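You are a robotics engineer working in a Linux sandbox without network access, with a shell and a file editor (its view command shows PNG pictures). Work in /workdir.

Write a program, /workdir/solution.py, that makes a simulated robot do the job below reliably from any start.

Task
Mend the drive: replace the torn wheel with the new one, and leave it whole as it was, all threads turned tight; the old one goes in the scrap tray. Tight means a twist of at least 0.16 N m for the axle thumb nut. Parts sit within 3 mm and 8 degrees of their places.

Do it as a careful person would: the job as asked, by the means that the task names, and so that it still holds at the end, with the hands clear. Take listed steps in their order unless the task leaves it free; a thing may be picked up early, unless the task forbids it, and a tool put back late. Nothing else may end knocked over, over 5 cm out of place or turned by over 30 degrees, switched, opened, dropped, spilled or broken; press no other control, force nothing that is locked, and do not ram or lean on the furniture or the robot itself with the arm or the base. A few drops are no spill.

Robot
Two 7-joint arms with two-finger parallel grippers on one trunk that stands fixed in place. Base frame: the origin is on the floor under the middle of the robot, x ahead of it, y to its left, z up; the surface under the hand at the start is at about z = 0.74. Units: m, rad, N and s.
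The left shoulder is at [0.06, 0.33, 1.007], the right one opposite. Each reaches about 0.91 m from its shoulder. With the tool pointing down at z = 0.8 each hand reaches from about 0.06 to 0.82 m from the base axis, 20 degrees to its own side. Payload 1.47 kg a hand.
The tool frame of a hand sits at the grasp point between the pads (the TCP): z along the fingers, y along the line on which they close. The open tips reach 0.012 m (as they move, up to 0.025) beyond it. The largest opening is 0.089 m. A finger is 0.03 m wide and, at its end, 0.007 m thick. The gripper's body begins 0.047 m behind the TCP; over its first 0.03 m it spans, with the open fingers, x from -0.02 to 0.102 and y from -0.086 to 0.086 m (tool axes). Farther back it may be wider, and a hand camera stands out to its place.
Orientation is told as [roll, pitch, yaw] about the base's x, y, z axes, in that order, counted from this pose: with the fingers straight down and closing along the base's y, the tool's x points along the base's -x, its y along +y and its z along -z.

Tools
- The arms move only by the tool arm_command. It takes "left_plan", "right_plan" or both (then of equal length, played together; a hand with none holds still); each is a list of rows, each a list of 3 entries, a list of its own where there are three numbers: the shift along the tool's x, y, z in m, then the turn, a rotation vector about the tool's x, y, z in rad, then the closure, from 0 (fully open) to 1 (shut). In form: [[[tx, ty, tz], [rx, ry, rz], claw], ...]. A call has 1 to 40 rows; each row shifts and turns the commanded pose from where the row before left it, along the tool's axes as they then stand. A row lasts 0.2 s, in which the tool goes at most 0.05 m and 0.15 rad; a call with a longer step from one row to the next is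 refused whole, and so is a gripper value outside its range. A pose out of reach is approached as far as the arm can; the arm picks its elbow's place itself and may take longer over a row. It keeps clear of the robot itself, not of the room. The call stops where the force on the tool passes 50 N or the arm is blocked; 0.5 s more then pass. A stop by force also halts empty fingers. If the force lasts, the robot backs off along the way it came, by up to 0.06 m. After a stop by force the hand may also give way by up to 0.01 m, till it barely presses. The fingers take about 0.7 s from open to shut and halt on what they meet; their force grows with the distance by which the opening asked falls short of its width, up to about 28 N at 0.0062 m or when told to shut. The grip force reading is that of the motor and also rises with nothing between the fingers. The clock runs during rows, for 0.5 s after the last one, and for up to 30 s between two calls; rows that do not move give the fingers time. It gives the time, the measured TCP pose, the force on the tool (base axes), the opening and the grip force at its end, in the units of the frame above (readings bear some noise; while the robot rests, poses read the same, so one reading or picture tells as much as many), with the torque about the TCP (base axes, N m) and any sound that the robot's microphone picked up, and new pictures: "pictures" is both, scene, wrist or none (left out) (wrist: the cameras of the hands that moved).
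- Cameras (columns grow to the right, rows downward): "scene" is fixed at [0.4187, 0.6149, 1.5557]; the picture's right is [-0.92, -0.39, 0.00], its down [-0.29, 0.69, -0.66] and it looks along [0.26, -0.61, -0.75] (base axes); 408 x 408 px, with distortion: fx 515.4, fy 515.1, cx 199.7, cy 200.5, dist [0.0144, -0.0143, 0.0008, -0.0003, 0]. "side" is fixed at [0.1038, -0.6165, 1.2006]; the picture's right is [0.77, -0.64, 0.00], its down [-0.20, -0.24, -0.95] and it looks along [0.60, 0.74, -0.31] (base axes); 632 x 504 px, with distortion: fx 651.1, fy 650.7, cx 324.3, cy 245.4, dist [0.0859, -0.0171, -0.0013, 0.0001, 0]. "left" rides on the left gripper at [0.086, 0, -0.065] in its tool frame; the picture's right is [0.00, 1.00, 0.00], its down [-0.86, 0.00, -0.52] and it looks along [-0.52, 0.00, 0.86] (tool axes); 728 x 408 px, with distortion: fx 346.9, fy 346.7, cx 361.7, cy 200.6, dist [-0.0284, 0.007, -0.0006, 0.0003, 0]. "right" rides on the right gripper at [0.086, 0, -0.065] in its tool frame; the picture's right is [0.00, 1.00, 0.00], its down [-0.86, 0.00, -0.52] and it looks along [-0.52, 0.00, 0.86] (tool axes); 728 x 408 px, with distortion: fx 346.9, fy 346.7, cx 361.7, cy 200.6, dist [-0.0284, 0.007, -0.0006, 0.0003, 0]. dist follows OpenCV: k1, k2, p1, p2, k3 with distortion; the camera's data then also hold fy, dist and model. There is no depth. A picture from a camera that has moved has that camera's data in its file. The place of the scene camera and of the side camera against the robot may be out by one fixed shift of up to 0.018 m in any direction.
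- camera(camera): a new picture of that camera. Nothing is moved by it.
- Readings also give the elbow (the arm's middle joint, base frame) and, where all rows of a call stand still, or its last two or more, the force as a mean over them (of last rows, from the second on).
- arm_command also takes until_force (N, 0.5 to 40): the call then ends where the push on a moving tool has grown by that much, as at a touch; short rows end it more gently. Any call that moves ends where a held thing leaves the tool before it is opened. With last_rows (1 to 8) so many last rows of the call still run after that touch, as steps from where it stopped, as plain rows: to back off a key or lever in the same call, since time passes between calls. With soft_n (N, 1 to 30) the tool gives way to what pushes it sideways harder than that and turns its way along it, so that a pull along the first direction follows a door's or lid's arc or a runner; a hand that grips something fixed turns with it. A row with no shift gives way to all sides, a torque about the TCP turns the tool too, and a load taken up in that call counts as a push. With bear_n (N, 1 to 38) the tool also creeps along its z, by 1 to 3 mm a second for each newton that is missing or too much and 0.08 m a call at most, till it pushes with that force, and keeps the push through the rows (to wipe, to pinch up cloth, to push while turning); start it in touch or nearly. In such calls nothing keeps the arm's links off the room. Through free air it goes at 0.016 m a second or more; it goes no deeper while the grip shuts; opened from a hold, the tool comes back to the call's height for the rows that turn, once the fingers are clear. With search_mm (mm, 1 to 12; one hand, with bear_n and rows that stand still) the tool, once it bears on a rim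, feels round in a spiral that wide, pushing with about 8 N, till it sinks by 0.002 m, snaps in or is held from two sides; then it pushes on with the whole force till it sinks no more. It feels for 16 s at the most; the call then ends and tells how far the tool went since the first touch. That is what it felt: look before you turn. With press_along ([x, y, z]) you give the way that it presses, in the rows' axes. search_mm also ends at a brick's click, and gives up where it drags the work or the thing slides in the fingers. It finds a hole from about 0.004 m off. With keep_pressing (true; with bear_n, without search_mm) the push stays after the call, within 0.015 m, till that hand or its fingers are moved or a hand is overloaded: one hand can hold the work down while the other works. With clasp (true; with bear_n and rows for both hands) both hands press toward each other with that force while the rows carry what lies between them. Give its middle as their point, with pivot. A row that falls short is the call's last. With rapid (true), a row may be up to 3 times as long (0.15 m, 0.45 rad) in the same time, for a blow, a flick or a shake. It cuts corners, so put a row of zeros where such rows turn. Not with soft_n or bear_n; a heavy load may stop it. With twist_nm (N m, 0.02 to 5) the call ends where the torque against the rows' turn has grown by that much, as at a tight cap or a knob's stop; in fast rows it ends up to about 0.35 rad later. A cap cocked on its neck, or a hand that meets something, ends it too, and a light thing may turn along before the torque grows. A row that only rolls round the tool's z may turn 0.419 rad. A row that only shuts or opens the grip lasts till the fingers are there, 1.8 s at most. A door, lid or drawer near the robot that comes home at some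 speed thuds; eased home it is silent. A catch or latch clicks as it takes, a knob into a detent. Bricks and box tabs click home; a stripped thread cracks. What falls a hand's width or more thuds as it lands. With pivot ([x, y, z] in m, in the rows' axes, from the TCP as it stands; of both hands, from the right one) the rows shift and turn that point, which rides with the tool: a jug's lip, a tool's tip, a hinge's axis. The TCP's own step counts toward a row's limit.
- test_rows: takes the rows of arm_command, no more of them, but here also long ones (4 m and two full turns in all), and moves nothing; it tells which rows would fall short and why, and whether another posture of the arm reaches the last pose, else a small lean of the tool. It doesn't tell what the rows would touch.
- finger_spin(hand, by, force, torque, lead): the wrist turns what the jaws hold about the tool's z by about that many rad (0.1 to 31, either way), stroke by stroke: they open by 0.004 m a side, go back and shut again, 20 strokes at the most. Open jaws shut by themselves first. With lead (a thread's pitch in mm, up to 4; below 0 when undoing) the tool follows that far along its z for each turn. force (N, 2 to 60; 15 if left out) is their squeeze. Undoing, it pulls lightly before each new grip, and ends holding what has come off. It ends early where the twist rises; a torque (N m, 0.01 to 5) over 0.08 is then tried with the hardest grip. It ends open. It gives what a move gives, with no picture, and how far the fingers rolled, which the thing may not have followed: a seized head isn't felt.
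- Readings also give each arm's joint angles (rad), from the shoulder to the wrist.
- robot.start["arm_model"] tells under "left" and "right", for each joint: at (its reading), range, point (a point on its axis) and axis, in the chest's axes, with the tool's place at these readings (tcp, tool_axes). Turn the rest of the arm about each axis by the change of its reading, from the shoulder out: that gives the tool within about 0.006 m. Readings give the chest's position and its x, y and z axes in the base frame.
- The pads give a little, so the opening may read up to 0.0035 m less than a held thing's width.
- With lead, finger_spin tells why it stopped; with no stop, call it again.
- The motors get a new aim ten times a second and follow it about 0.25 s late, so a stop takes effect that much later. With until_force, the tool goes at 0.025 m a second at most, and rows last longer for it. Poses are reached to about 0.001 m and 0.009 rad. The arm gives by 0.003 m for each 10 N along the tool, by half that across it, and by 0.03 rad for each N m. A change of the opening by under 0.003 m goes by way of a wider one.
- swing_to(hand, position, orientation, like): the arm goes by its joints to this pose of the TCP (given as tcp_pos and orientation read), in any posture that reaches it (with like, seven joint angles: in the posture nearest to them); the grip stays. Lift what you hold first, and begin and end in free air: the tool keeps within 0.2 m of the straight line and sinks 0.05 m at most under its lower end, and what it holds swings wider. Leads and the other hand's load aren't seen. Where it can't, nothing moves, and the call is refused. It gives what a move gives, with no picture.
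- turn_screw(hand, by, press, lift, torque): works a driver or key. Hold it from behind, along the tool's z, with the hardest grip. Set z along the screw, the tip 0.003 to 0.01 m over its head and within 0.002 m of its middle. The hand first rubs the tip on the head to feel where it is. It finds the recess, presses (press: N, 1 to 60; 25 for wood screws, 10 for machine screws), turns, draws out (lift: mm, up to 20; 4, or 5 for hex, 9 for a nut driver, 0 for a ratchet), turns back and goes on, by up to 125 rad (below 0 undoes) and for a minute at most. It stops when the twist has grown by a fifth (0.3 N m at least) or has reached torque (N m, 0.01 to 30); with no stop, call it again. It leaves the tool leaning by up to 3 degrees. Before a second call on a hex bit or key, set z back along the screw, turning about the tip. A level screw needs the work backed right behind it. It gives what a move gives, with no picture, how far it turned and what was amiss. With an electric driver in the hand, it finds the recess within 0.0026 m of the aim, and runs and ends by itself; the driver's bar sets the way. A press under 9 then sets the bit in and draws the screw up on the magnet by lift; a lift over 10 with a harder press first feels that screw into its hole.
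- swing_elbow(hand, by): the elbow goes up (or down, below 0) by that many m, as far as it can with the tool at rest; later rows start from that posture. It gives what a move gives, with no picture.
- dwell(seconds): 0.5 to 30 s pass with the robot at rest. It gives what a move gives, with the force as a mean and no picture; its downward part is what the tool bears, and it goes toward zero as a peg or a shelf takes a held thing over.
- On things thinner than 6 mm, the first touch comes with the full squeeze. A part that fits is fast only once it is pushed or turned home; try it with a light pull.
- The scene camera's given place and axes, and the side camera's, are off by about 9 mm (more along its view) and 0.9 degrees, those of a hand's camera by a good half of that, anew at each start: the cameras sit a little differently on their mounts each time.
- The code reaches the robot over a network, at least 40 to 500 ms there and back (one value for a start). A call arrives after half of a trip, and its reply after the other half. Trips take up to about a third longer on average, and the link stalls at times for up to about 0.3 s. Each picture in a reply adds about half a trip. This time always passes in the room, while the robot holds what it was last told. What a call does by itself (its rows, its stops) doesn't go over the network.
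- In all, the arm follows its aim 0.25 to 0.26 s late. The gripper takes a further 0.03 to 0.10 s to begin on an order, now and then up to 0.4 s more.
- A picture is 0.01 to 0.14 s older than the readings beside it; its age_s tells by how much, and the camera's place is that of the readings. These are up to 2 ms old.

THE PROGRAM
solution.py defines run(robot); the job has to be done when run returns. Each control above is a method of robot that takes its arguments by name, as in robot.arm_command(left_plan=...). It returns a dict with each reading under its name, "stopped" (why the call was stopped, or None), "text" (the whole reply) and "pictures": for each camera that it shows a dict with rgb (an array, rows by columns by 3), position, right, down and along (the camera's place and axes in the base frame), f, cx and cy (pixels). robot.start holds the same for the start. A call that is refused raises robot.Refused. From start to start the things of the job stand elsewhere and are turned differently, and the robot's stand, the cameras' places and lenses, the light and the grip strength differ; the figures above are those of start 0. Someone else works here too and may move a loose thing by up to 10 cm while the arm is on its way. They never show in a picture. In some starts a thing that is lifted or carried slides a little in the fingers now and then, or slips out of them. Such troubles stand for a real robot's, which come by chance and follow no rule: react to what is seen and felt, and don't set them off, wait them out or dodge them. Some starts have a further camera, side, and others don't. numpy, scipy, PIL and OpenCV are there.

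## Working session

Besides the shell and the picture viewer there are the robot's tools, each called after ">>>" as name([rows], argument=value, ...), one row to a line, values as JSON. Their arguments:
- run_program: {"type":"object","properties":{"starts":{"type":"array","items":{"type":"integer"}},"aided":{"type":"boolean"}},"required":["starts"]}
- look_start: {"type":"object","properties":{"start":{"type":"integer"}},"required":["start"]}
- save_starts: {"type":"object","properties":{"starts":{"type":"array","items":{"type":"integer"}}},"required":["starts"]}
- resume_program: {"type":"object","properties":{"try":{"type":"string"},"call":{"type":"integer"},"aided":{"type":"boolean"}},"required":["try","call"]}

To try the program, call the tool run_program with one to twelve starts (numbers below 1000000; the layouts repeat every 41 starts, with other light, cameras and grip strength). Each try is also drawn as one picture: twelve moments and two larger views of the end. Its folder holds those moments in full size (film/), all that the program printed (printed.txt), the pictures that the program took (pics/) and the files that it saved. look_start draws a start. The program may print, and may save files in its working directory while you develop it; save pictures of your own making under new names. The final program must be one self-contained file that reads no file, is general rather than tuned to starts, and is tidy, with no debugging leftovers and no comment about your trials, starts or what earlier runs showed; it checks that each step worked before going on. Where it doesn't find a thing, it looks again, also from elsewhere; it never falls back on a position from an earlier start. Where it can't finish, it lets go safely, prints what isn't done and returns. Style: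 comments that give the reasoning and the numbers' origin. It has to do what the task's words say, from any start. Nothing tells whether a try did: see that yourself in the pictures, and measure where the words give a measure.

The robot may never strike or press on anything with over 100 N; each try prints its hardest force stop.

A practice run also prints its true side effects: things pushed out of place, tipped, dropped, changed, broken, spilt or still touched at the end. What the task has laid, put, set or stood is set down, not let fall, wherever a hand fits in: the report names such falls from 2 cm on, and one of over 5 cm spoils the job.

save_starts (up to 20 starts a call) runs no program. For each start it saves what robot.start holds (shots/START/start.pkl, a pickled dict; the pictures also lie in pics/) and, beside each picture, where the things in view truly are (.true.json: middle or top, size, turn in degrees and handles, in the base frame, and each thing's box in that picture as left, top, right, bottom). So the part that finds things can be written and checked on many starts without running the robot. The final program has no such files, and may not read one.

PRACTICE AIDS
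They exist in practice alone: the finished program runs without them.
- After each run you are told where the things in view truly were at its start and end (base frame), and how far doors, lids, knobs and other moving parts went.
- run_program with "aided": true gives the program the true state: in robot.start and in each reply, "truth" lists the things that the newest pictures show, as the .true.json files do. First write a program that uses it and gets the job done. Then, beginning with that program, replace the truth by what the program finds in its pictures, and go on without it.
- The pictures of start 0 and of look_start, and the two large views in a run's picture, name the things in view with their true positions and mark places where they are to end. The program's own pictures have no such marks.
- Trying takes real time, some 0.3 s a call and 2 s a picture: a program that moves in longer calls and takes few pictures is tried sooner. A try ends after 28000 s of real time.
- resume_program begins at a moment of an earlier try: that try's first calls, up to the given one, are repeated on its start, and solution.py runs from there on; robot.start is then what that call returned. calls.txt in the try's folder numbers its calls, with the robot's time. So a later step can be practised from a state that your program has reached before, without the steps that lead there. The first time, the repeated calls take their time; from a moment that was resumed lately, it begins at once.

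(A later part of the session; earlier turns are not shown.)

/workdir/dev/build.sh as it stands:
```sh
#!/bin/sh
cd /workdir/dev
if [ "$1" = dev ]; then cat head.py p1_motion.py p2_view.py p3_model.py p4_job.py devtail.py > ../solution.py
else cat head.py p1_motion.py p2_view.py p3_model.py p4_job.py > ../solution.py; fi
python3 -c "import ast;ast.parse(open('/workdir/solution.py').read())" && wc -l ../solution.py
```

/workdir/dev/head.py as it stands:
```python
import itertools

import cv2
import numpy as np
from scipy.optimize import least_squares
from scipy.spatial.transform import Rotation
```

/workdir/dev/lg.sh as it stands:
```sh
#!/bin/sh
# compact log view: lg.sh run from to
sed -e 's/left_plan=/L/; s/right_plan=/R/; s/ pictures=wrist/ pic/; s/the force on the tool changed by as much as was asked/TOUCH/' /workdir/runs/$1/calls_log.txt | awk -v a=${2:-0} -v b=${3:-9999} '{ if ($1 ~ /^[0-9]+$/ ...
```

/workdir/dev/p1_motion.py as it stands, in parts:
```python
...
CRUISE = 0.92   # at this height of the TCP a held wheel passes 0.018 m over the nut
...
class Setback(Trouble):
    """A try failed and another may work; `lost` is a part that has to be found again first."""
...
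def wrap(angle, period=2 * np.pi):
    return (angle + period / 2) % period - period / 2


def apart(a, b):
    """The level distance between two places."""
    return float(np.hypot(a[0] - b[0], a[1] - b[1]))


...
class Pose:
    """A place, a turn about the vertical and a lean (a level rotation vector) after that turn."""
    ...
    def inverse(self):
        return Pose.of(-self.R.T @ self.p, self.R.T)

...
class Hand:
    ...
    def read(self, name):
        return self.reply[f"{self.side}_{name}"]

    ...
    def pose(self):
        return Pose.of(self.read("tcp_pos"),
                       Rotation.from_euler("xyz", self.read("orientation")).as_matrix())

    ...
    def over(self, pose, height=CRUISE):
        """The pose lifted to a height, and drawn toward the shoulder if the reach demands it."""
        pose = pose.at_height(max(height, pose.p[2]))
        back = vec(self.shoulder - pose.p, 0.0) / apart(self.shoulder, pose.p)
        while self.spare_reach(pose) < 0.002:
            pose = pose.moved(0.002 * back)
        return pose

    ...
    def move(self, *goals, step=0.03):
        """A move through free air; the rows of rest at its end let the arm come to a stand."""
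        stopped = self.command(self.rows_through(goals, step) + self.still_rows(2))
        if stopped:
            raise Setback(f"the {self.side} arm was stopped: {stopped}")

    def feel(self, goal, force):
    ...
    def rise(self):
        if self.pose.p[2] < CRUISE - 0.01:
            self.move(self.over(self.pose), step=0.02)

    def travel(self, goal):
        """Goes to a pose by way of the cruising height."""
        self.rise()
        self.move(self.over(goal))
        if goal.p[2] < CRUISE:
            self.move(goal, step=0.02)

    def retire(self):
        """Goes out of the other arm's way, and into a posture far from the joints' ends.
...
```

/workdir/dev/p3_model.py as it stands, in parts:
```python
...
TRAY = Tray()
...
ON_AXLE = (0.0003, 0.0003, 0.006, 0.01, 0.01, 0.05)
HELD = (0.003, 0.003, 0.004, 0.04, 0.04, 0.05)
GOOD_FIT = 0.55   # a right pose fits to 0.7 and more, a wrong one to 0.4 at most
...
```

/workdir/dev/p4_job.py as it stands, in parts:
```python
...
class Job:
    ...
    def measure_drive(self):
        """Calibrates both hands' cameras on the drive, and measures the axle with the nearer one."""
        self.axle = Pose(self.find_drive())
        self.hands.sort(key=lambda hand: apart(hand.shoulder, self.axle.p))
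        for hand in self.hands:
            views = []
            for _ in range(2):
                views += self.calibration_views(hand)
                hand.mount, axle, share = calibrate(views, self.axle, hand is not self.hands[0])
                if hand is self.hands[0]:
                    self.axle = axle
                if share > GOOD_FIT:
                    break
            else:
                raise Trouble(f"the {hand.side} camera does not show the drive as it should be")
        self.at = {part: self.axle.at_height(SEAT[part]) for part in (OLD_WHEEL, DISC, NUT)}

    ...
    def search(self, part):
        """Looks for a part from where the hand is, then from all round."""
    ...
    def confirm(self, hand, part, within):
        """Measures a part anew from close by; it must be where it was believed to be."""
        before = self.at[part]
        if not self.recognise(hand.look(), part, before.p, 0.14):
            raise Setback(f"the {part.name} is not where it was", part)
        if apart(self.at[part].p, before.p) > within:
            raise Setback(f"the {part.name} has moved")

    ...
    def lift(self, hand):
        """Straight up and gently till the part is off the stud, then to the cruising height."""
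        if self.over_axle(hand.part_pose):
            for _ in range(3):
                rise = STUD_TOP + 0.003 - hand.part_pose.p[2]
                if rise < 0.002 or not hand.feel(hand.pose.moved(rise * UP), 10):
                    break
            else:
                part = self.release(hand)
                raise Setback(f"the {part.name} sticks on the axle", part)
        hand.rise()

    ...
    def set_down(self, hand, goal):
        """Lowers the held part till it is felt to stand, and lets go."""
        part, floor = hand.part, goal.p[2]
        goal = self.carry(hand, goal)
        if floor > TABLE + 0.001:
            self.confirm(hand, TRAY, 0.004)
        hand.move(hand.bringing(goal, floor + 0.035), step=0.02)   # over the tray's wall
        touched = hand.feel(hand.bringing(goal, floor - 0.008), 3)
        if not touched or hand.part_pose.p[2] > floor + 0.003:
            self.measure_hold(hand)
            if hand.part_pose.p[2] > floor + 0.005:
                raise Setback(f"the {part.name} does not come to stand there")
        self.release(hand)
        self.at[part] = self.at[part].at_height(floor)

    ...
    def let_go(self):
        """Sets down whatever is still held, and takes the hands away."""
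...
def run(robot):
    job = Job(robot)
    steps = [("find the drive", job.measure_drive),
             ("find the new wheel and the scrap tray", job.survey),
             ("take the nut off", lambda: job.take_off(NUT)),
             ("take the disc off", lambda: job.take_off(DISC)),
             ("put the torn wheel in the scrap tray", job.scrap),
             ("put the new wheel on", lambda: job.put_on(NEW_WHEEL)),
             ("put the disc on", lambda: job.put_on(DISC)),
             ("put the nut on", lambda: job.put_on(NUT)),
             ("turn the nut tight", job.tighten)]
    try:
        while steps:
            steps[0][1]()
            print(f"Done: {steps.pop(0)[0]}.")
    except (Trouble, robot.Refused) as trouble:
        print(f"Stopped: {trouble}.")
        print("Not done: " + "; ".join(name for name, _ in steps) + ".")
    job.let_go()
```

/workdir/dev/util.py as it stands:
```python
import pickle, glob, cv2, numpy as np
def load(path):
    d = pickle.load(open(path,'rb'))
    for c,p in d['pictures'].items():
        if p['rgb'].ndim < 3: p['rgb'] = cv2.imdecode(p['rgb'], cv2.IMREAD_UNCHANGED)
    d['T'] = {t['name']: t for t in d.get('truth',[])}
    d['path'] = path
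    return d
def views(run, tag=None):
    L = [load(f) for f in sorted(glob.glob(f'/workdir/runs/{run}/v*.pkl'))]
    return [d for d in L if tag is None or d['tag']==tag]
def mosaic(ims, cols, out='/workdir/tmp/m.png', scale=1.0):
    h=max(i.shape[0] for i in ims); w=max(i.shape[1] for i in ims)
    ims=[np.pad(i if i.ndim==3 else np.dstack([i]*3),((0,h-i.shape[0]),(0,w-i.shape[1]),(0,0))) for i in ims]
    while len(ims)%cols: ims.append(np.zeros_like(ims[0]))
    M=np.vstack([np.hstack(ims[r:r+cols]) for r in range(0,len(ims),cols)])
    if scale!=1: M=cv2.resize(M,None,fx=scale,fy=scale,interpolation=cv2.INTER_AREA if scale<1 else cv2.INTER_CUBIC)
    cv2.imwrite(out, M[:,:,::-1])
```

```bash
cd /workdir/dev && python3 - <<'E'
def sub(f,*pairs):
    s=open(f).read()
    for a,b in pairs:
        assert s.count(a)==1,(f,a,s.count(a))
        s=s.replace(a,b)
    open(f,'w').write(s)
open('ed.py','w').write('''def sub(f,*pairs):
    f='/workdir/dev/'+f
    s=open(f).read()
    for a,b in pairs:
        assert s.count(a)==1,(f,a,s.count(a))
        s=s.replace(a,b)
    open(f,'w').write(s)
''')
sub('p3_model.py',('HELD = (0.003, 0.003, 0.004, 0.04, 0.04, 0.05)','HELD = (0.003, 0.003, 0.004, 0.01, 0.01, 0.05)'))
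sub('p1_motion.py',
('''        if stopped:
            raise Setback(f"the {self.side} arm was stopped: {stopped}")
''','''        if stopped or np.linalg.norm(self.pose.p - goals[-1].p) > 0.015:
            raise Setback(f"the {self.side} arm did not get through ({stopped or 'it fell short'})")
'''),
('''        for _ in range(3):
            self.move(goal, step=0.01)
            if np.linalg.norm(self.pose.p - goal.p) < 0.0007:
                break
''','''        for _ in range(2):
            miss = self.pose.inverse() @ goal
            if np.linalg.norm(miss.p) > 0.001 or max(miss.tilt, abs(miss.yaw)) > 0.012:
                self.move(goal, step=0.01)
'''),
('''        self.rise()
        self.move(self.over(goal))
        if goal.p[2] < CRUISE:
            self.move(goal, step=0.02)
''','''        if abs(self.read("joint angles")[2]) > 1.5:
            self.retire()
        if apart(self.pose.p, goal.p) > 0.005 or abs(wrap(self.pose.yaw - goal.yaw)) > 0.1:
            self.rise()
            if goal.p[2] < CRUISE:
                self.move(self.over(goal))
        self.move(goal, step=0.03 if goal.p[2] >= CRUISE else 0.02)
'''))
sub('p4_job.py',
('''            self.confirm(hand, TRAY, 0.004)
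''','''            self.confirm(hand, TRAY, 0.01)
            goal = Pose(self.at[TRAY].p, goal.yaw)
'''),
('''    try:
        while steps:
            steps[0][1]()
            print(f"Done: {steps.pop(0)[0]}.")
    except (Trouble, robot.Refused) as trouble:
        print(f"Stopped: {trouble}.")
        print("Not done: " + "; ".join(name for name, _ in steps) + ".")
    job.let_go()
''','''    setbacks = 0
    while steps:
        try:
            steps[0][1]()
            print(f"Done: {steps.pop(0)[0]}.")
        except (Trouble, robot.Refused) as trouble:
            setbacks += 1
            if not isinstance(trouble, Setback) or setbacks > 4:
                print(f"Stopped: {trouble}.")
                print("Not done: " + "; ".join(name for name, _ in steps) + ".")
                break
            print(f"Trying again: {trouble}.")
    job.let_go()
'''))
E
./build.sh dev
```

```text
1279 ../solution.py
```

>>> run_program(starts=[9,14,27,5], aided=true)

```text
start 9: the program ran to its end; ended at 738 s after 191 calls; force stops 0; side effects: none; picture: runs/013_start9/film.png
truly, at the start (base frame, m): new wheel middle [0.737, 0.014, 0.757], turned 175.0 degrees; clamp disc middle [0.615, 0.02, 0.832], turned -90.0 degrees; axle thumb nut middle [0.615, 0.02, 0.846], turned -90.0 degrees; torn wheel middle [0.615, 0.02, 0.809], turned -90.0 degrees; scrap top [0.671, 0.281, 0.744], turned -57.0 degrees; scrap tray middle [0.671, 0.281, 0.752], turned -57.0 degrees
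truly, at the end (base frame, m): new wheel middle [0.615, 0.02, 0.809], turned 150.0 degrees; clamp disc middle [0.615, 0.02, 0.832], turned -23.0 degrees; axle thumb nut middle [0.615, 0.02, 0.846], turned 84.0 degrees; torn wheel middle [0.671, 0.282, 0.761], turned -47.0 degrees; scrap top [0.671, 0.281, 0.744], turned -57.0 degrees; scrap tray middle [0.671, 0.281, 0.752], turned -57.0 degrees
Done: find the drive.
Done: find the new wheel and the scrap tray.
Done: take the nut off.
Done: take the disc off.
Done: put the torn wheel in the scrap tray.
Done: put the new wheel on.
Done: put the disc on.
Done: put the nut on.
Done: turn the nut tight.

start 14: the program ran to its end; ended at 736 s after 204 calls; force stops 0; side effects: none; picture: runs/013_start14/film.png
truly, at the start (base frame, m): new wheel middle [0.693, -0.084, 0.757], turned -87.0 degrees; clamp disc middle [0.665, 0.07, 0.832], turned -90.0 degrees; axle thumb nut middle [0.665, 0.07, 0.846], turned -90.0 degrees; torn wheel middle [0.665, 0.07, 0.809], turned -90.0 degrees; scrap top [0.601, 0.245, 0.744], turned -55.0 degrees; scrap tray middle [0.601, 0.245, 0.752], turned -55.0 degrees
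truly, at the end (base frame, m): new wheel middle [0.665, 0.07, 0.809], turned -30.0 degrees; clamp disc middle [0.665, 0.071, 0.832], turned -109.0 degrees; axle thumb nut middle [0.665, 0.07, 0.846], turned 75.0 degrees; torn wheel middle [0.601, 0.245, 0.761], turned -85.0 degrees; scrap top [0.601, 0.245, 0.744], turned -55.0 degrees; scrap tray middle [0.601, 0.245, 0.752], turned -55.0 degrees
Done: find the drive.
Done: find the new wheel and the scrap tray.
Done: take the nut off.
Done: take the disc off.
Done: put the torn wheel in the scrap tray.
Done: put the new wheel on.
Trying again: the disc has moved.
Trying again: the disc slipped out of the fingers.
Done: put the disc on.
Done: put the nut on.
Done: turn the nut tight.

start 27: the program ran to its end; ended at 705 s after 204 calls; force stops 0; side effects: none; picture: runs/013_start27/film.png
truly, at the start (base frame, m): new wheel middle [0.821, -0.3, 0.757], turned -2.0 degrees; clamp disc middle [0.665, -0.08, 0.832], turned -90.0 degrees; axle thumb nut middle [0.665, -0.08, 0.846], turned -90.0 degrees; torn wheel middle [0.665, -0.08, 0.809], turned -90.0 degrees; scrap top [0.695, 0.129, 0.744], turned -71.0 degrees
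truly, at the end (base frame, m): new wheel middle [0.665, -0.08, 0.809], turned -30.0 degrees; clamp disc middle [0.665, -0.08, 0.832], turned -58.0 degrees; axle thumb nut middle [0.665, -0.08, 0.846], turned 3.0 degrees; torn wheel middle [0.695, 0.129, 0.761], turned -61.0 degrees; scrap top [0.695, 0.129, 0.744], turned -71.0 degrees
Done: find the drive.
Done: find the new wheel and the scrap tray.
Done: take the nut off.
Done: take the disc off.
Done: put the torn wheel in the scrap tray.
Done: put the new wheel on.
Done: put the disc on.
Done: put the nut on.
Done: turn the nut tight.

start 5: the program ran to its end; ended at 635 s after 169 calls; force stops 0; side effects: none; picture: runs/013_start5/film.png
truly, at the start (base frame, m): new wheel middle [0.442, -0.249, 0.757], turned -142.0 degrees; clamp disc middle [0.565, -0.08, 0.832], turned -90.0 degrees; axle thumb nut middle [0.565, -0.08, 0.846], turned -90.0 degrees; torn wheel middle [0.565, -0.08, 0.809], turned -90.0 degrees; scrap top [0.669, 0.14, 0.744], turned -103.0 degrees
truly, at the end (base frame, m): new wheel middle [0.565, -0.08, 0.809], turned -150.0 degrees; clamp disc middle [0.565, -0.08, 0.832], turned -58.0 degrees; axle thumb nut middle [0.565, -0.08, 0.846], turned -125.0 degrees; torn wheel middle [0.669, 0.14, 0.761], turned -73.0 degrees; scrap top [0.669, 0.14, 0.744], turned -103.0 degrees
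Done: find the drive.
Done: find the new wheel and the scrap tray.
Done: take the nut off.
Done: take the disc off.
Done: put the torn wheel in the scrap tray.
Done: put the new wheel on.
Done: put the disc on.
Done: put the nut on.
Done: turn the nut tight.
```

```bash
cd /workdir && cat > dev/summ.py <<'E'
import sys,re,glob,numpy as np
for run in sorted(sum((glob.glob(f'/workdir/runs/{a}*') for a in sys.argv[1:]),[])):
    L=open(run+'/calls_log.txt').read().splitlines(); print('==',run.split('/')[-1]); n=0; prev=''
    for l in L:
        if l[0]!=' ':
            n=l.split()[0]; why=l.split('|')[-1].strip() if '|' in l else ''
            F=re.search(r' F \[(.*?)\]',l); f=np.linalg.norm([float(x) for x in F.group(1).split(',')]) if F else 0
            j=re.search(r'j237 (\S+) (\S+) (\S+)',l)
            odd = 'search_mm' in l or 'swing_to' in l and int(n)>2 or f>9 or abs(float(j.group(2)))>1.3 or (why and not ('changed by' in why and ('set_down' in l or 'sink' in l)) and 'come off' not in why and 'twist at the wrist rose' not in why)
            if odd: print(re.sub(r"\{'stopped.*?\} ",'',l)[:260].replace('left_plan=','L').replace('right_plan=','R'))
        else:
            e=re.search(r'err \[(.*?)\] yaw (\S+)',l); big=e and (np.abs([float(x) for x in e.group(1).split()]).max()>(4 if 'tray' in l else 2) or abs(float(e.group(2)))>2)
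            sh=re.search(r'\[([\d., ]*)\]',l); shs=[float(x) for x in sh.group(1).split(',') if x.strip()] if sh and ('recog' in l or 'hold' in l) else [1]
            low= not shs or max(shs)<0.66 or len(shs)>2
            if big or low or 'False' in l or ('PRINT' in l and 'Done' not in l): print('  ',n,l.strip()[:230])
E
python3 dev/summ.py 013
```

```text
== 013_start14
13 32.3 calibration_views/use/retire swing_to [0.4991, 0.5002, 0.9998] [-0.002, 0.0, 1.166] F [0.7, -0.9, -0.4] Tz 0.0 w 0.0891 j237 -0.016 -0.087 -2.344  | 
   25 # recognise scrap tray True [0.65] [0.6043 0.246  0.74  ] err [3.3 1.  0.5] yaw 0.3 truth [0.601, 0.245, 0.752] tilt 0
26 65.6 lookouts/use/retire swing_to [0.5004, -0.4985, 0.9994] [0.0, 0.0, -1.166] F [0.1, 0.5, -0.2] Tz -0.01 w 0.0889 j237 -0.014 -0.208 -2.339  | 
127 449.6 put_on/slip_on/sink  L5 bear_n=8 search_mm=4 [0.6637, 0.0691, 0.84] [-0.017, -0.002, 1.044] F [-0.9, -1.6, -0.6] Tz 0.03 w 0.0301 j237 0.801 0.403 -1.52 {'the left tool went since the first touch': [-0.001, 0.0004, 0.0001], 'stopped in row 5
   137 # PRINT Trying again: the disc has moved.
146 484.1 lift/rise/move  L10 [0.4823, 0.1686, 0.896] [-0.001, -0.008, 0.408] F [0.6, -0.4, 2.1] Tz 0.02 w 0.0002 j237 0.033 0.593 -2.344 | stopped in row 8 (left hand): the held thing left the tool; the commanded pose is now the measured one
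   146 # PRINT Trying again: the disc slipped out of the fingers.
== 013_start27
13 29.0 calibration_views/use/retire swing_to [0.5008, -0.4998, 1.0003] [0.0, 0.002, -1.166] F [0.4, -0.1, 0.2] Tz 0.02 w 0.0889 j237 -0.01 -0.066 -2.344  | 
   25 # recognise new wheel False [0.39, 0.37, 0.35, 0.37, 0.26, 0.39, 0.41, 0.46, 0.4, 0.43, 0.26, 0.27] {'name': 'new wheel', 'centre': [0.821, -0.3, 0.757], 'size': [0.115, 0.116, 0.034], 'yaw': -2.0, 'tilt': 0, 'foot_top_z': [0.74, 
   25 # recognise scrap tray True [0.73] [0.6991 0.1299 0.74  ] err [4.1 0.9 0.5] yaw 0.1 truth [0.695, 0.129, 0.752] tilt 0
   27 # recognise new wheel False [0.22, 0.25, 0.0, 0.0, 0.25, 0.25, 0.22, 0.25, 0.22, 0.26, 0.0, 0.0] {'name': 'new wheel', 'centre': [0.821, -0.3, 0.757], 'size': [0.115, 0.116, 0.034], 'yaw': -2.0, 'tilt': 0, 'foot_top_z': [0.74, 0.7
   30 # recognise new wheel False [0.47, 0.33, 0.33, 0.37, 0.23, 0.23, 0.45, 0.37, 0.28, 0.36, 0.19, 0.32] {'name': 'new wheel', 'centre': [0.821, -0.3, 0.757], 'size': [0.115, 0.116, 0.034], 'yaw': -2.0, 'tilt': 0, 'foot_top_z': [0.74,
   105 # hold torn wheel [0.62, 0.63, 0.25, 0.62, 0.25] [ -0.6896   0.0265 -47.7826] tilt 0.0 err [-0.1  0.2  0.3] yaw -0.2 truth [0.697, 0.131, 0.888] tilt 0
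== 013_start5
13 33.3 calibration_views/use/retire swing_to [0.501, -0.5004, 1.0002] [0.002, -0.002, -1.169] F [-0.1, 0.3, -0.5] Tz 0.04 w 0.0889 j237 -0.01 0.093 -2.342  | 
   80 # hold torn wheel [0.59, 0.58, 0.22, 0.57, 0.22] [ -0.6387   0.4672 -46.1486] tilt 0.2 err [-0.5  0.7 -0.1] yaw 0.3 truth [0.672, 0.14, 0.891] tilt 1
== 013_start9
13 33.8 calibration_views/use/retire swing_to [0.4997, 0.5002, 1.0005] [0.002, -0.004, 1.166] F [-0.1, 0.5, -0.2] Tz -0.01 w 0.0888 j237 -0.016 -0.072 -2.342  | 
   25 # recognise new wheel False [0.37, 0.39, 0.34, 0.34, 0.37, 0.35, 0.35, 0.44, 0.3, 0.43, 0.38, 0.38] {'name': 'new wheel', 'centre': [0.737, 0.014, 0.757], 'size': [0.115, 0.116, 0.034], 'yaw': 175.0, 'tilt': 0, 'foot_top_z': [0.74
   25 # recognise scrap tray True [0.83] [0.6756 0.2856 0.74  ] err [4.6 4.6 0.5] yaw 0.5 truth [0.671, 0.281, 0.752] tilt 0
   27 # recognise new wheel False [0.27, 0.24, 0.03, 0.04, 0.16, 0.14, 0.25, 0.24, 0.03, 0.05, 0.17, 0.15] {'name': 'new wheel', 'centre': [0.737, 0.014, 0.757], 'size': [0.115, 0.116, 0.034], 'yaw': 175.0, 'tilt': 0, 'foot_top_z': [0.7
   30 # recognise new wheel False [0.41, 0.4, 0.25, 0.3, 0.42, 0.44, 0.43, 0.36, 0.26, 0.33, 0.37, 0.36] {'name': 'new wheel', 'centre': [0.737, 0.014, 0.757], 'size': [0.115, 0.116, 0.034], 'yaw': 175.0, 'tilt': 0, 'foot_top_z': [0.74,
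```

View /workdir/runs/013_start9/film.png

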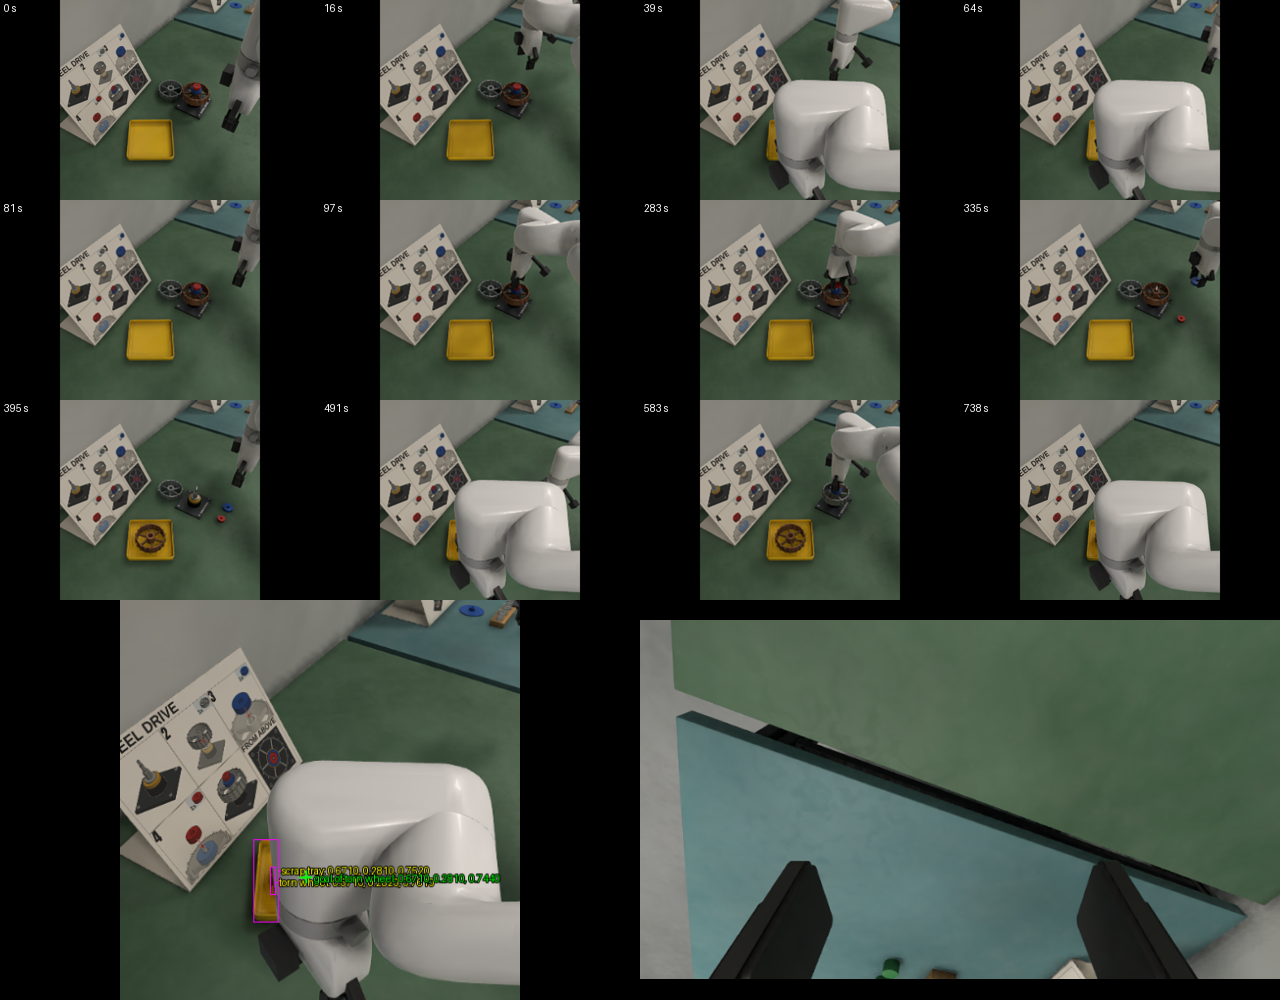

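```bash
cd /workdir && dev/lg.sh 013_start14 117 155 250; cat > dev/pv.py <<'E'
import sys; sys.path.insert(0,'/workdir/dev')
from util import *
import os
ims=[]
for a in sys.argv[2:]:
    run,n=(a.split(':') if ':' in a else (sys.argv[1],a))
    d=load(f'/workdir/runs/{run}/v{int(n):03d}.pkl'); im=list(d['pictures'].values())[0]['rgb'].copy()
    cv2.putText(im,f"{run} {n} {d['tag']}",(5,15),0,0.45,(255,255,0),1); ims.append(im)
mosaic(ims,2)
E
ls runs/013_start14/v1[3-5]*
```

```text
117 422.9 put_on/take/work_fingers  L2 [0.5178, -0.1201, 0.7878] [0.006, -0.007, 0.18] F [0.4, 0.3, 0.5] Tz -0.02 w 0.0301 j237 0.878 0.564 -1.902  | 
118 425.5 lift/rise/move  L9 [0.5184, -0.1201, 0.9199] [0.006, -0.007, 0.18] F [0.1, -1.4, -1.8] Tz 0.01 w 0.0301 j237 0.73 0.625 -1.962  | 
119 428.3 carry/travel/move  L10 [0.6647, 0.0691, 0.9184] [0.003, -0.009, 1.04] F [0.0, -0.2, -1.6] Tz 0.03 w 0.0301 j237 0.759 0.419 -1.546  | 
120 429.3 _mh/measure_hold/look  L1 pic [0.6646, 0.0689, 0.9186] [0.003, -0.009, 1.04] F [-0.6, 0.3, -1.9] Tz 0.01 w 0.0301 j237 0.759 0.419 -1.546  | 
      # hold new wheel [0.8] [  0.9259  -0.4143 -47.2078] tilt 0.2 err [-0.6 -1.2  0.4] yaw -0.4 truth [0.666, 0.071, 0.888] tilt 0
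121 431.2 slip_on/settle/move  L4 [0.6636, 0.0692, 0.9047] [0.007, 0.0, 1.049] F [0.9, 0.0, -1.8] Tz -0.01 w 0.0301 j237 0.768 0.419 -1.538  | 
122 432.2 _mh/measure_hold/look  L1 pic [0.6636, 0.0691, 0.9047] [0.007, 0.0, 1.049] F [0.6, -0.4, -1.4] Tz 0.01 w 0.0301 j237 0.768 0.419 -1.538  | 
      # hold new wheel [0.81] [  0.9097   0.0256 -47.5094] tilt 0.2 err [-0.2 -1.   0.2] yaw 0.0 truth [0.664, 0.071, 0.874] tilt 0
123 433.9 slip_on/sink/feel  L3 until_force=4 [0.6645, 0.0687, 0.8955] [0.0, 0.004, 1.056] F [0.7, -0.4, -0.9] Tz -0.05 w 0.0301 j237 0.771 0.417 -1.529  | 
124 435.8 slip_on/sink/feel  L5 until_force=4 [0.6643, 0.0696, 0.8752] [0.002, 0.005, 1.047] F [-0.2, -0.5, -2.0] Tz -0.01 w 0.0301 j237 0.787 0.414 -1.534  | 
125 437.8 slip_on/sink/feel  L5 until_force=4 [0.6645, 0.0691, 0.8616] [0.002, 0.005, 1.047] F [-0.9, 0.2, -2.2] Tz -0.01 w 0.0301 j237 0.801 0.41 -1.531 {'stopped in row 5 (left hand)': "TOUCH; the commanded pose now lies on the row's line, as far a
126 438.8 _mh/measure_hold/look  L1 pic [0.6646, 0.0692, 0.8612] [0.004, 0.007, 1.047] F [-2.1, -0.7, -1.6] Tz -0.05 w 0.0301 j237 0.803 0.41 -1.532  | 
      # hold new wheel [0.81] [  1.3366   0.0029 -47.3767] tilt 0.3 err [-0.  -0.8 -0.2] yaw -0.0 truth [0.665, 0.071, 0.831] tilt 1
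127 449.6 put_on/slip_on/sink  L5 bear_n=8 search_mm=4 [0.6637, 0.0691, 0.84] [-0.017, -0.002, 1.044] F [-0.9, -1.6, -0.6] Tz 0.03 w 0.0301 j237 0.801 0.403 -1.52 {'the left tool went since the first touch': [-0.001, 0.0004, 0.0001], 'stopped in row 
128 450.7 slip_on/sink/feel  L1 until_force=10 [0.6641, 0.069, 0.84] [0.0, 0.005, 1.051] F [1.2, -1.8, -0.5] Tz 0.0 w 0.0301 j237 0.82 0.401 -1.52  | 
129 451.7 _mh/measure_hold/look  L1 pic [0.6641, 0.069, 0.8402] [0.0, 0.005, 1.052] F [0.8, -1.7, -2.3] Tz 0.0 w 0.0301 j237 0.819 0.401 -1.52  | 
      # hold new wheel [0.81] [  0.9918   0.2928 -47.582 ] tilt 0.1 err [-0.7 -0.2 -0.4] yaw 0.1 truth [0.665, 0.07, 0.81] tilt 1
130 453.4 slip_on/release/work_fingers  L2 [0.6641, 0.069, 0.8404] [0.0, 0.005, 1.052] F [-0.3, -0.7, -1.4] Tz 0.01 w 0.047 j237 0.819 0.401 -1.52  | 
131 455.4 release/rise/move  L6 [0.6657, 0.0686, 0.9208] [0.0, 0.005, 1.051] F [-0.4, 0.2, -0.2] Tz 0.01 w 0.047 j237 0.763 0.419 -1.545  | 
132 457.1 _run_code/put_on/work_fingers  L2 [0.6657, 0.0687, 0.9206] [0.0, 0.005, 1.051] F [-0.9, -0.5, 0.0] Tz -0.04 w 0.0888 j237 0.763 0.419 -1.545  | 
133 458.1 put_on/confirm/look  L1 pic [0.6657, 0.0687, 0.9206] [0.0, 0.005, 1.051] F [-0.5, 0.4, 0.7] Tz 0.01 w 0.0888 j237 0.763 0.419 -1.545  | 
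      # recognise new wheel True [0.94] [0.6645 0.07   0.7917] err [-0.5 -0.1 -0.3] yaw 0.3 truth [0.665, 0.07, 0.809] tilt 0
      # PRINT Done: put the new wheel on.
134 460.7 approach/travel/move  L7 [0.5176, 0.0804, 0.9193] [0.009, -0.002, 0.476] F [0.2, 0.0, 0.4] Tz 0.01 w 0.0888 j237 0.265 0.62 -2.033  | 
135 461.7 approach/confirm/look  L1 pic [0.5177, 0.0803, 0.9193] [0.009, -0.002, 0.476] F [-0.2, 0.1, 0.2] Tz 0.03 w 0.0888 j237 0.265 0.62 -2.033  | 
      # recognise disc True [0.9] [0.5191 0.0807 0.7399] err [ 0.1 -0.3 -0.1] yaw 0.0 truth [0.519, 0.081, 0.746] tilt 0
136 464.7 approach/travel/move  L9 [0.5198, 0.081, 0.7868] [-0.002, 0.008, 0.44] F [0.3, -0.3, 0.7] Tz 0.01 w 0.0616 j237 0.501 0.527 -1.962  | 
137 465.7 approach/confirm/look  L1 pic [0.5198, 0.0809, 0.787] [-0.002, 0.008, 0.44] F [0.7, -0.5, 0.3] Tz 0.03 w 0.0616 j237 0.501 0.527 -1.962  | 
      # recognise disc True [0.0, 0.99] [0.4797 0.1688 0.7399] err [-0.3 -0.2 -0.1] yaw 0.0 truth [0.48, 0.169, 0.746] tilt 0
      # PRINT Trying again: the disc has moved.
138 468.7 put_on/rise/move  L9 [0.5191, 0.0803, 0.9225] [-0.002, 0.008, 0.44] F [-0.2, -1.0, 0.2] Tz 0.02 w 0.0616 j237 0.265 0.634 -2.084  | 
139 470.9 approach/travel/move  L6 [0.4795, 0.1694, 0.9192] [-0.001, -0.001, 0.501] F [-0.3, 0.8, -0.2] Tz 0.01 w 0.0888 j237 -0.016 0.586 -2.285  | 
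140 472.0 approach/confirm/look  L1 pic [0.4796, 0.1691, 0.9192] [-0.001, -0.001, 0.5] F [-0.5, -0.6, -0.4] Tz 0.03 w 0.0888 j237 -0.016 0.586 -2.285  | 
      # recognise disc True [0.92] [0.4802 0.1689 0.7399] err [ 0.2 -0.1 -0.1] yaw 0.0 truth [0.48, 0.169, 0.746] tilt 0
141 474.9 approach/travel/move  L9 [0.4792, 0.1701, 0.7861] [-0.002, 0.0, 0.456] F [-0.8, 0.4, 0.0] Tz -0.01 w 0.0617 j237 0.283 0.52 -2.14  | 
142 476.0 approach/confirm/look  L1 pic [0.4793, 0.1702, 0.7863] [-0.002, 0.0, 0.456] F [-0.8, -0.1, 0.0] Tz 0.0 w 0.0617 j237 0.283 0.52 -2.14  | 
      # recognise disc True [1.0] [0.4798 0.1685 0.7398] err [-0.2 -0.5 -0.2] yaw 0.0 truth [0.48, 0.169, 0.746] tilt 0
143 477.7 approach/settle/move  L3 [0.4806, 0.1684, 0.7876] [-0.002, 0.0, 0.411] F [0.3, 0.4, -0.1] Tz -0.02 w 0.0617 j237 0.284 0.529 -2.182  | 
144 479.8 take/approach/feel  L6 until_force=6 [0.4796, 0.1686, 0.7644] [0.0, 0.001, 0.411] F [-0.8, 0.3, -0.3] Tz 0.03 w 0.0617 j237 0.346 0.494 -2.138  | 
145 481.7 put_on/take/work_fingers  L2 [0.48, 0.1684, 0.7647] [0.005, 0.002, 0.41] F [0.4, -0.7, -0.1] Tz 0.0 w 0.0446 j237 0.347 0.492 -2.133  | 
146 484.1 lift/rise/move  L10 [0.4823, 0.1686, 0.896] [-0.001, -0.008, 0.408] F [0.6, -0.4, 2.1] Tz 0.02 w 0.0002 j237 0.033 0.593 -2.344 {'stopped in row 8 (left hand)': 'the held thing left the tool; the commanded pose is now the measured one'} | s
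      # PRINT Trying again: the disc slipped out of the fingers.
147 485.8 put_on/rise/move  L4 [0.4815, 0.1698, 0.9173] [0.004, -0.002, 0.408] F [-0.9, 1.0, -0.4] Tz 0.0 w 0.0002 j237 -0.005 0.59 -2.368  | 
148 487.6 put_on/search/work_fingers  L2 [0.4814, 0.1697, 0.9172] [0.004, -0.002, 0.408] F [-0.4, -0.7, -0.3] Tz 0.02 w 0.0886 j237 -0.005 0.59 -2.368  | 
149 488.6 put_on/search/look  L1 pic [0.4814, 0.1697, 0.9172] [0.004, -0.002, 0.408] F [-0.2, -0.4, -0.9] Tz -0.01 w 0.0886 j237 -0.005 0.59 -2.368  | 
      # recognise disc True [0.92] [0.4836 0.1671 0.7397] err [-0.4  0.1 -0.3] yaw 0.0 truth [0.484, 0.167, 0.746] tilt 0
150 490.6 approach/travel/move  L3 [0.483, 0.1667, 0.9197] [-0.005, -0.003, 0.377] F [0.1, 0.4, 0.7] Tz 0.01 w 0.0886 j237 -0.005 0.59 -2.4  | 
151 491.7 approach/confirm/look  L1 pic [0.4831, 0.1667, 0.9197] [-0.005, -0.003, 0.377] F [0.5, -1.4, 0.2] Tz -0.01 w 0.0886 j237 -0.005 0.59 -2.4  | 
      # recognise disc True [0.88] [0.4835 0.1672 0.7397] err [-0.5  0.2 -0.3] yaw 0.0 truth [0.484, 0.167, 0.746] tilt 0
152 494.6 approach/travel/move  L9 [0.4825, 0.1688, 0.7868] [0.0, 0.005, 0.343] F [0.6, 0.1, -0.1] Tz 0.0 w 0.0613 j237 0.293 0.518 -2.253  | 
153 495.7 approach/confirm/look  L1 pic [0.4825, 0.1687, 0.787] [0.0, 0.005, 0.343] F [-0.1, 0.5, 0.7] Tz 0.03 w 0.0613 j237 0.293 0.52 -2.253  | 
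      # recognise disc True [1.0] [0.4836 0.1669 0.7396] err [-0.4 -0.1 -0.4] yaw 0.0 truth [0.484, 0.167, 0.746] tilt 0
154 497.4 approach/settle/move  L3 [0.4841, 0.1666, 0.7881] [0.0, 0.005, 0.343] F [-0.3, 0.0, -0.3] Tz 0.02 w 0.0613 j237 0.297 0.52 -2.25  | 
155 498.8 approach/settle/move  L3 [0.4839, 0.1664, 0.7871] [0.001, -0.004, 0.352] F [0.1, 0.5, -0.3] Tz -0.01 w 0.0613 j237 0.295 0.513 -2.229  | 
runs/013_start14/v133.pkl
runs/013_start14/v135.pkl
runs/013_start14/v137.pkl
runs/013_start14/v140.pkl
runs/013_start14/v142.pkl
runs/013_start14/v149.pkl
runs/013_start14/v151.pkl
runs/013_start14/v153.pkl
```

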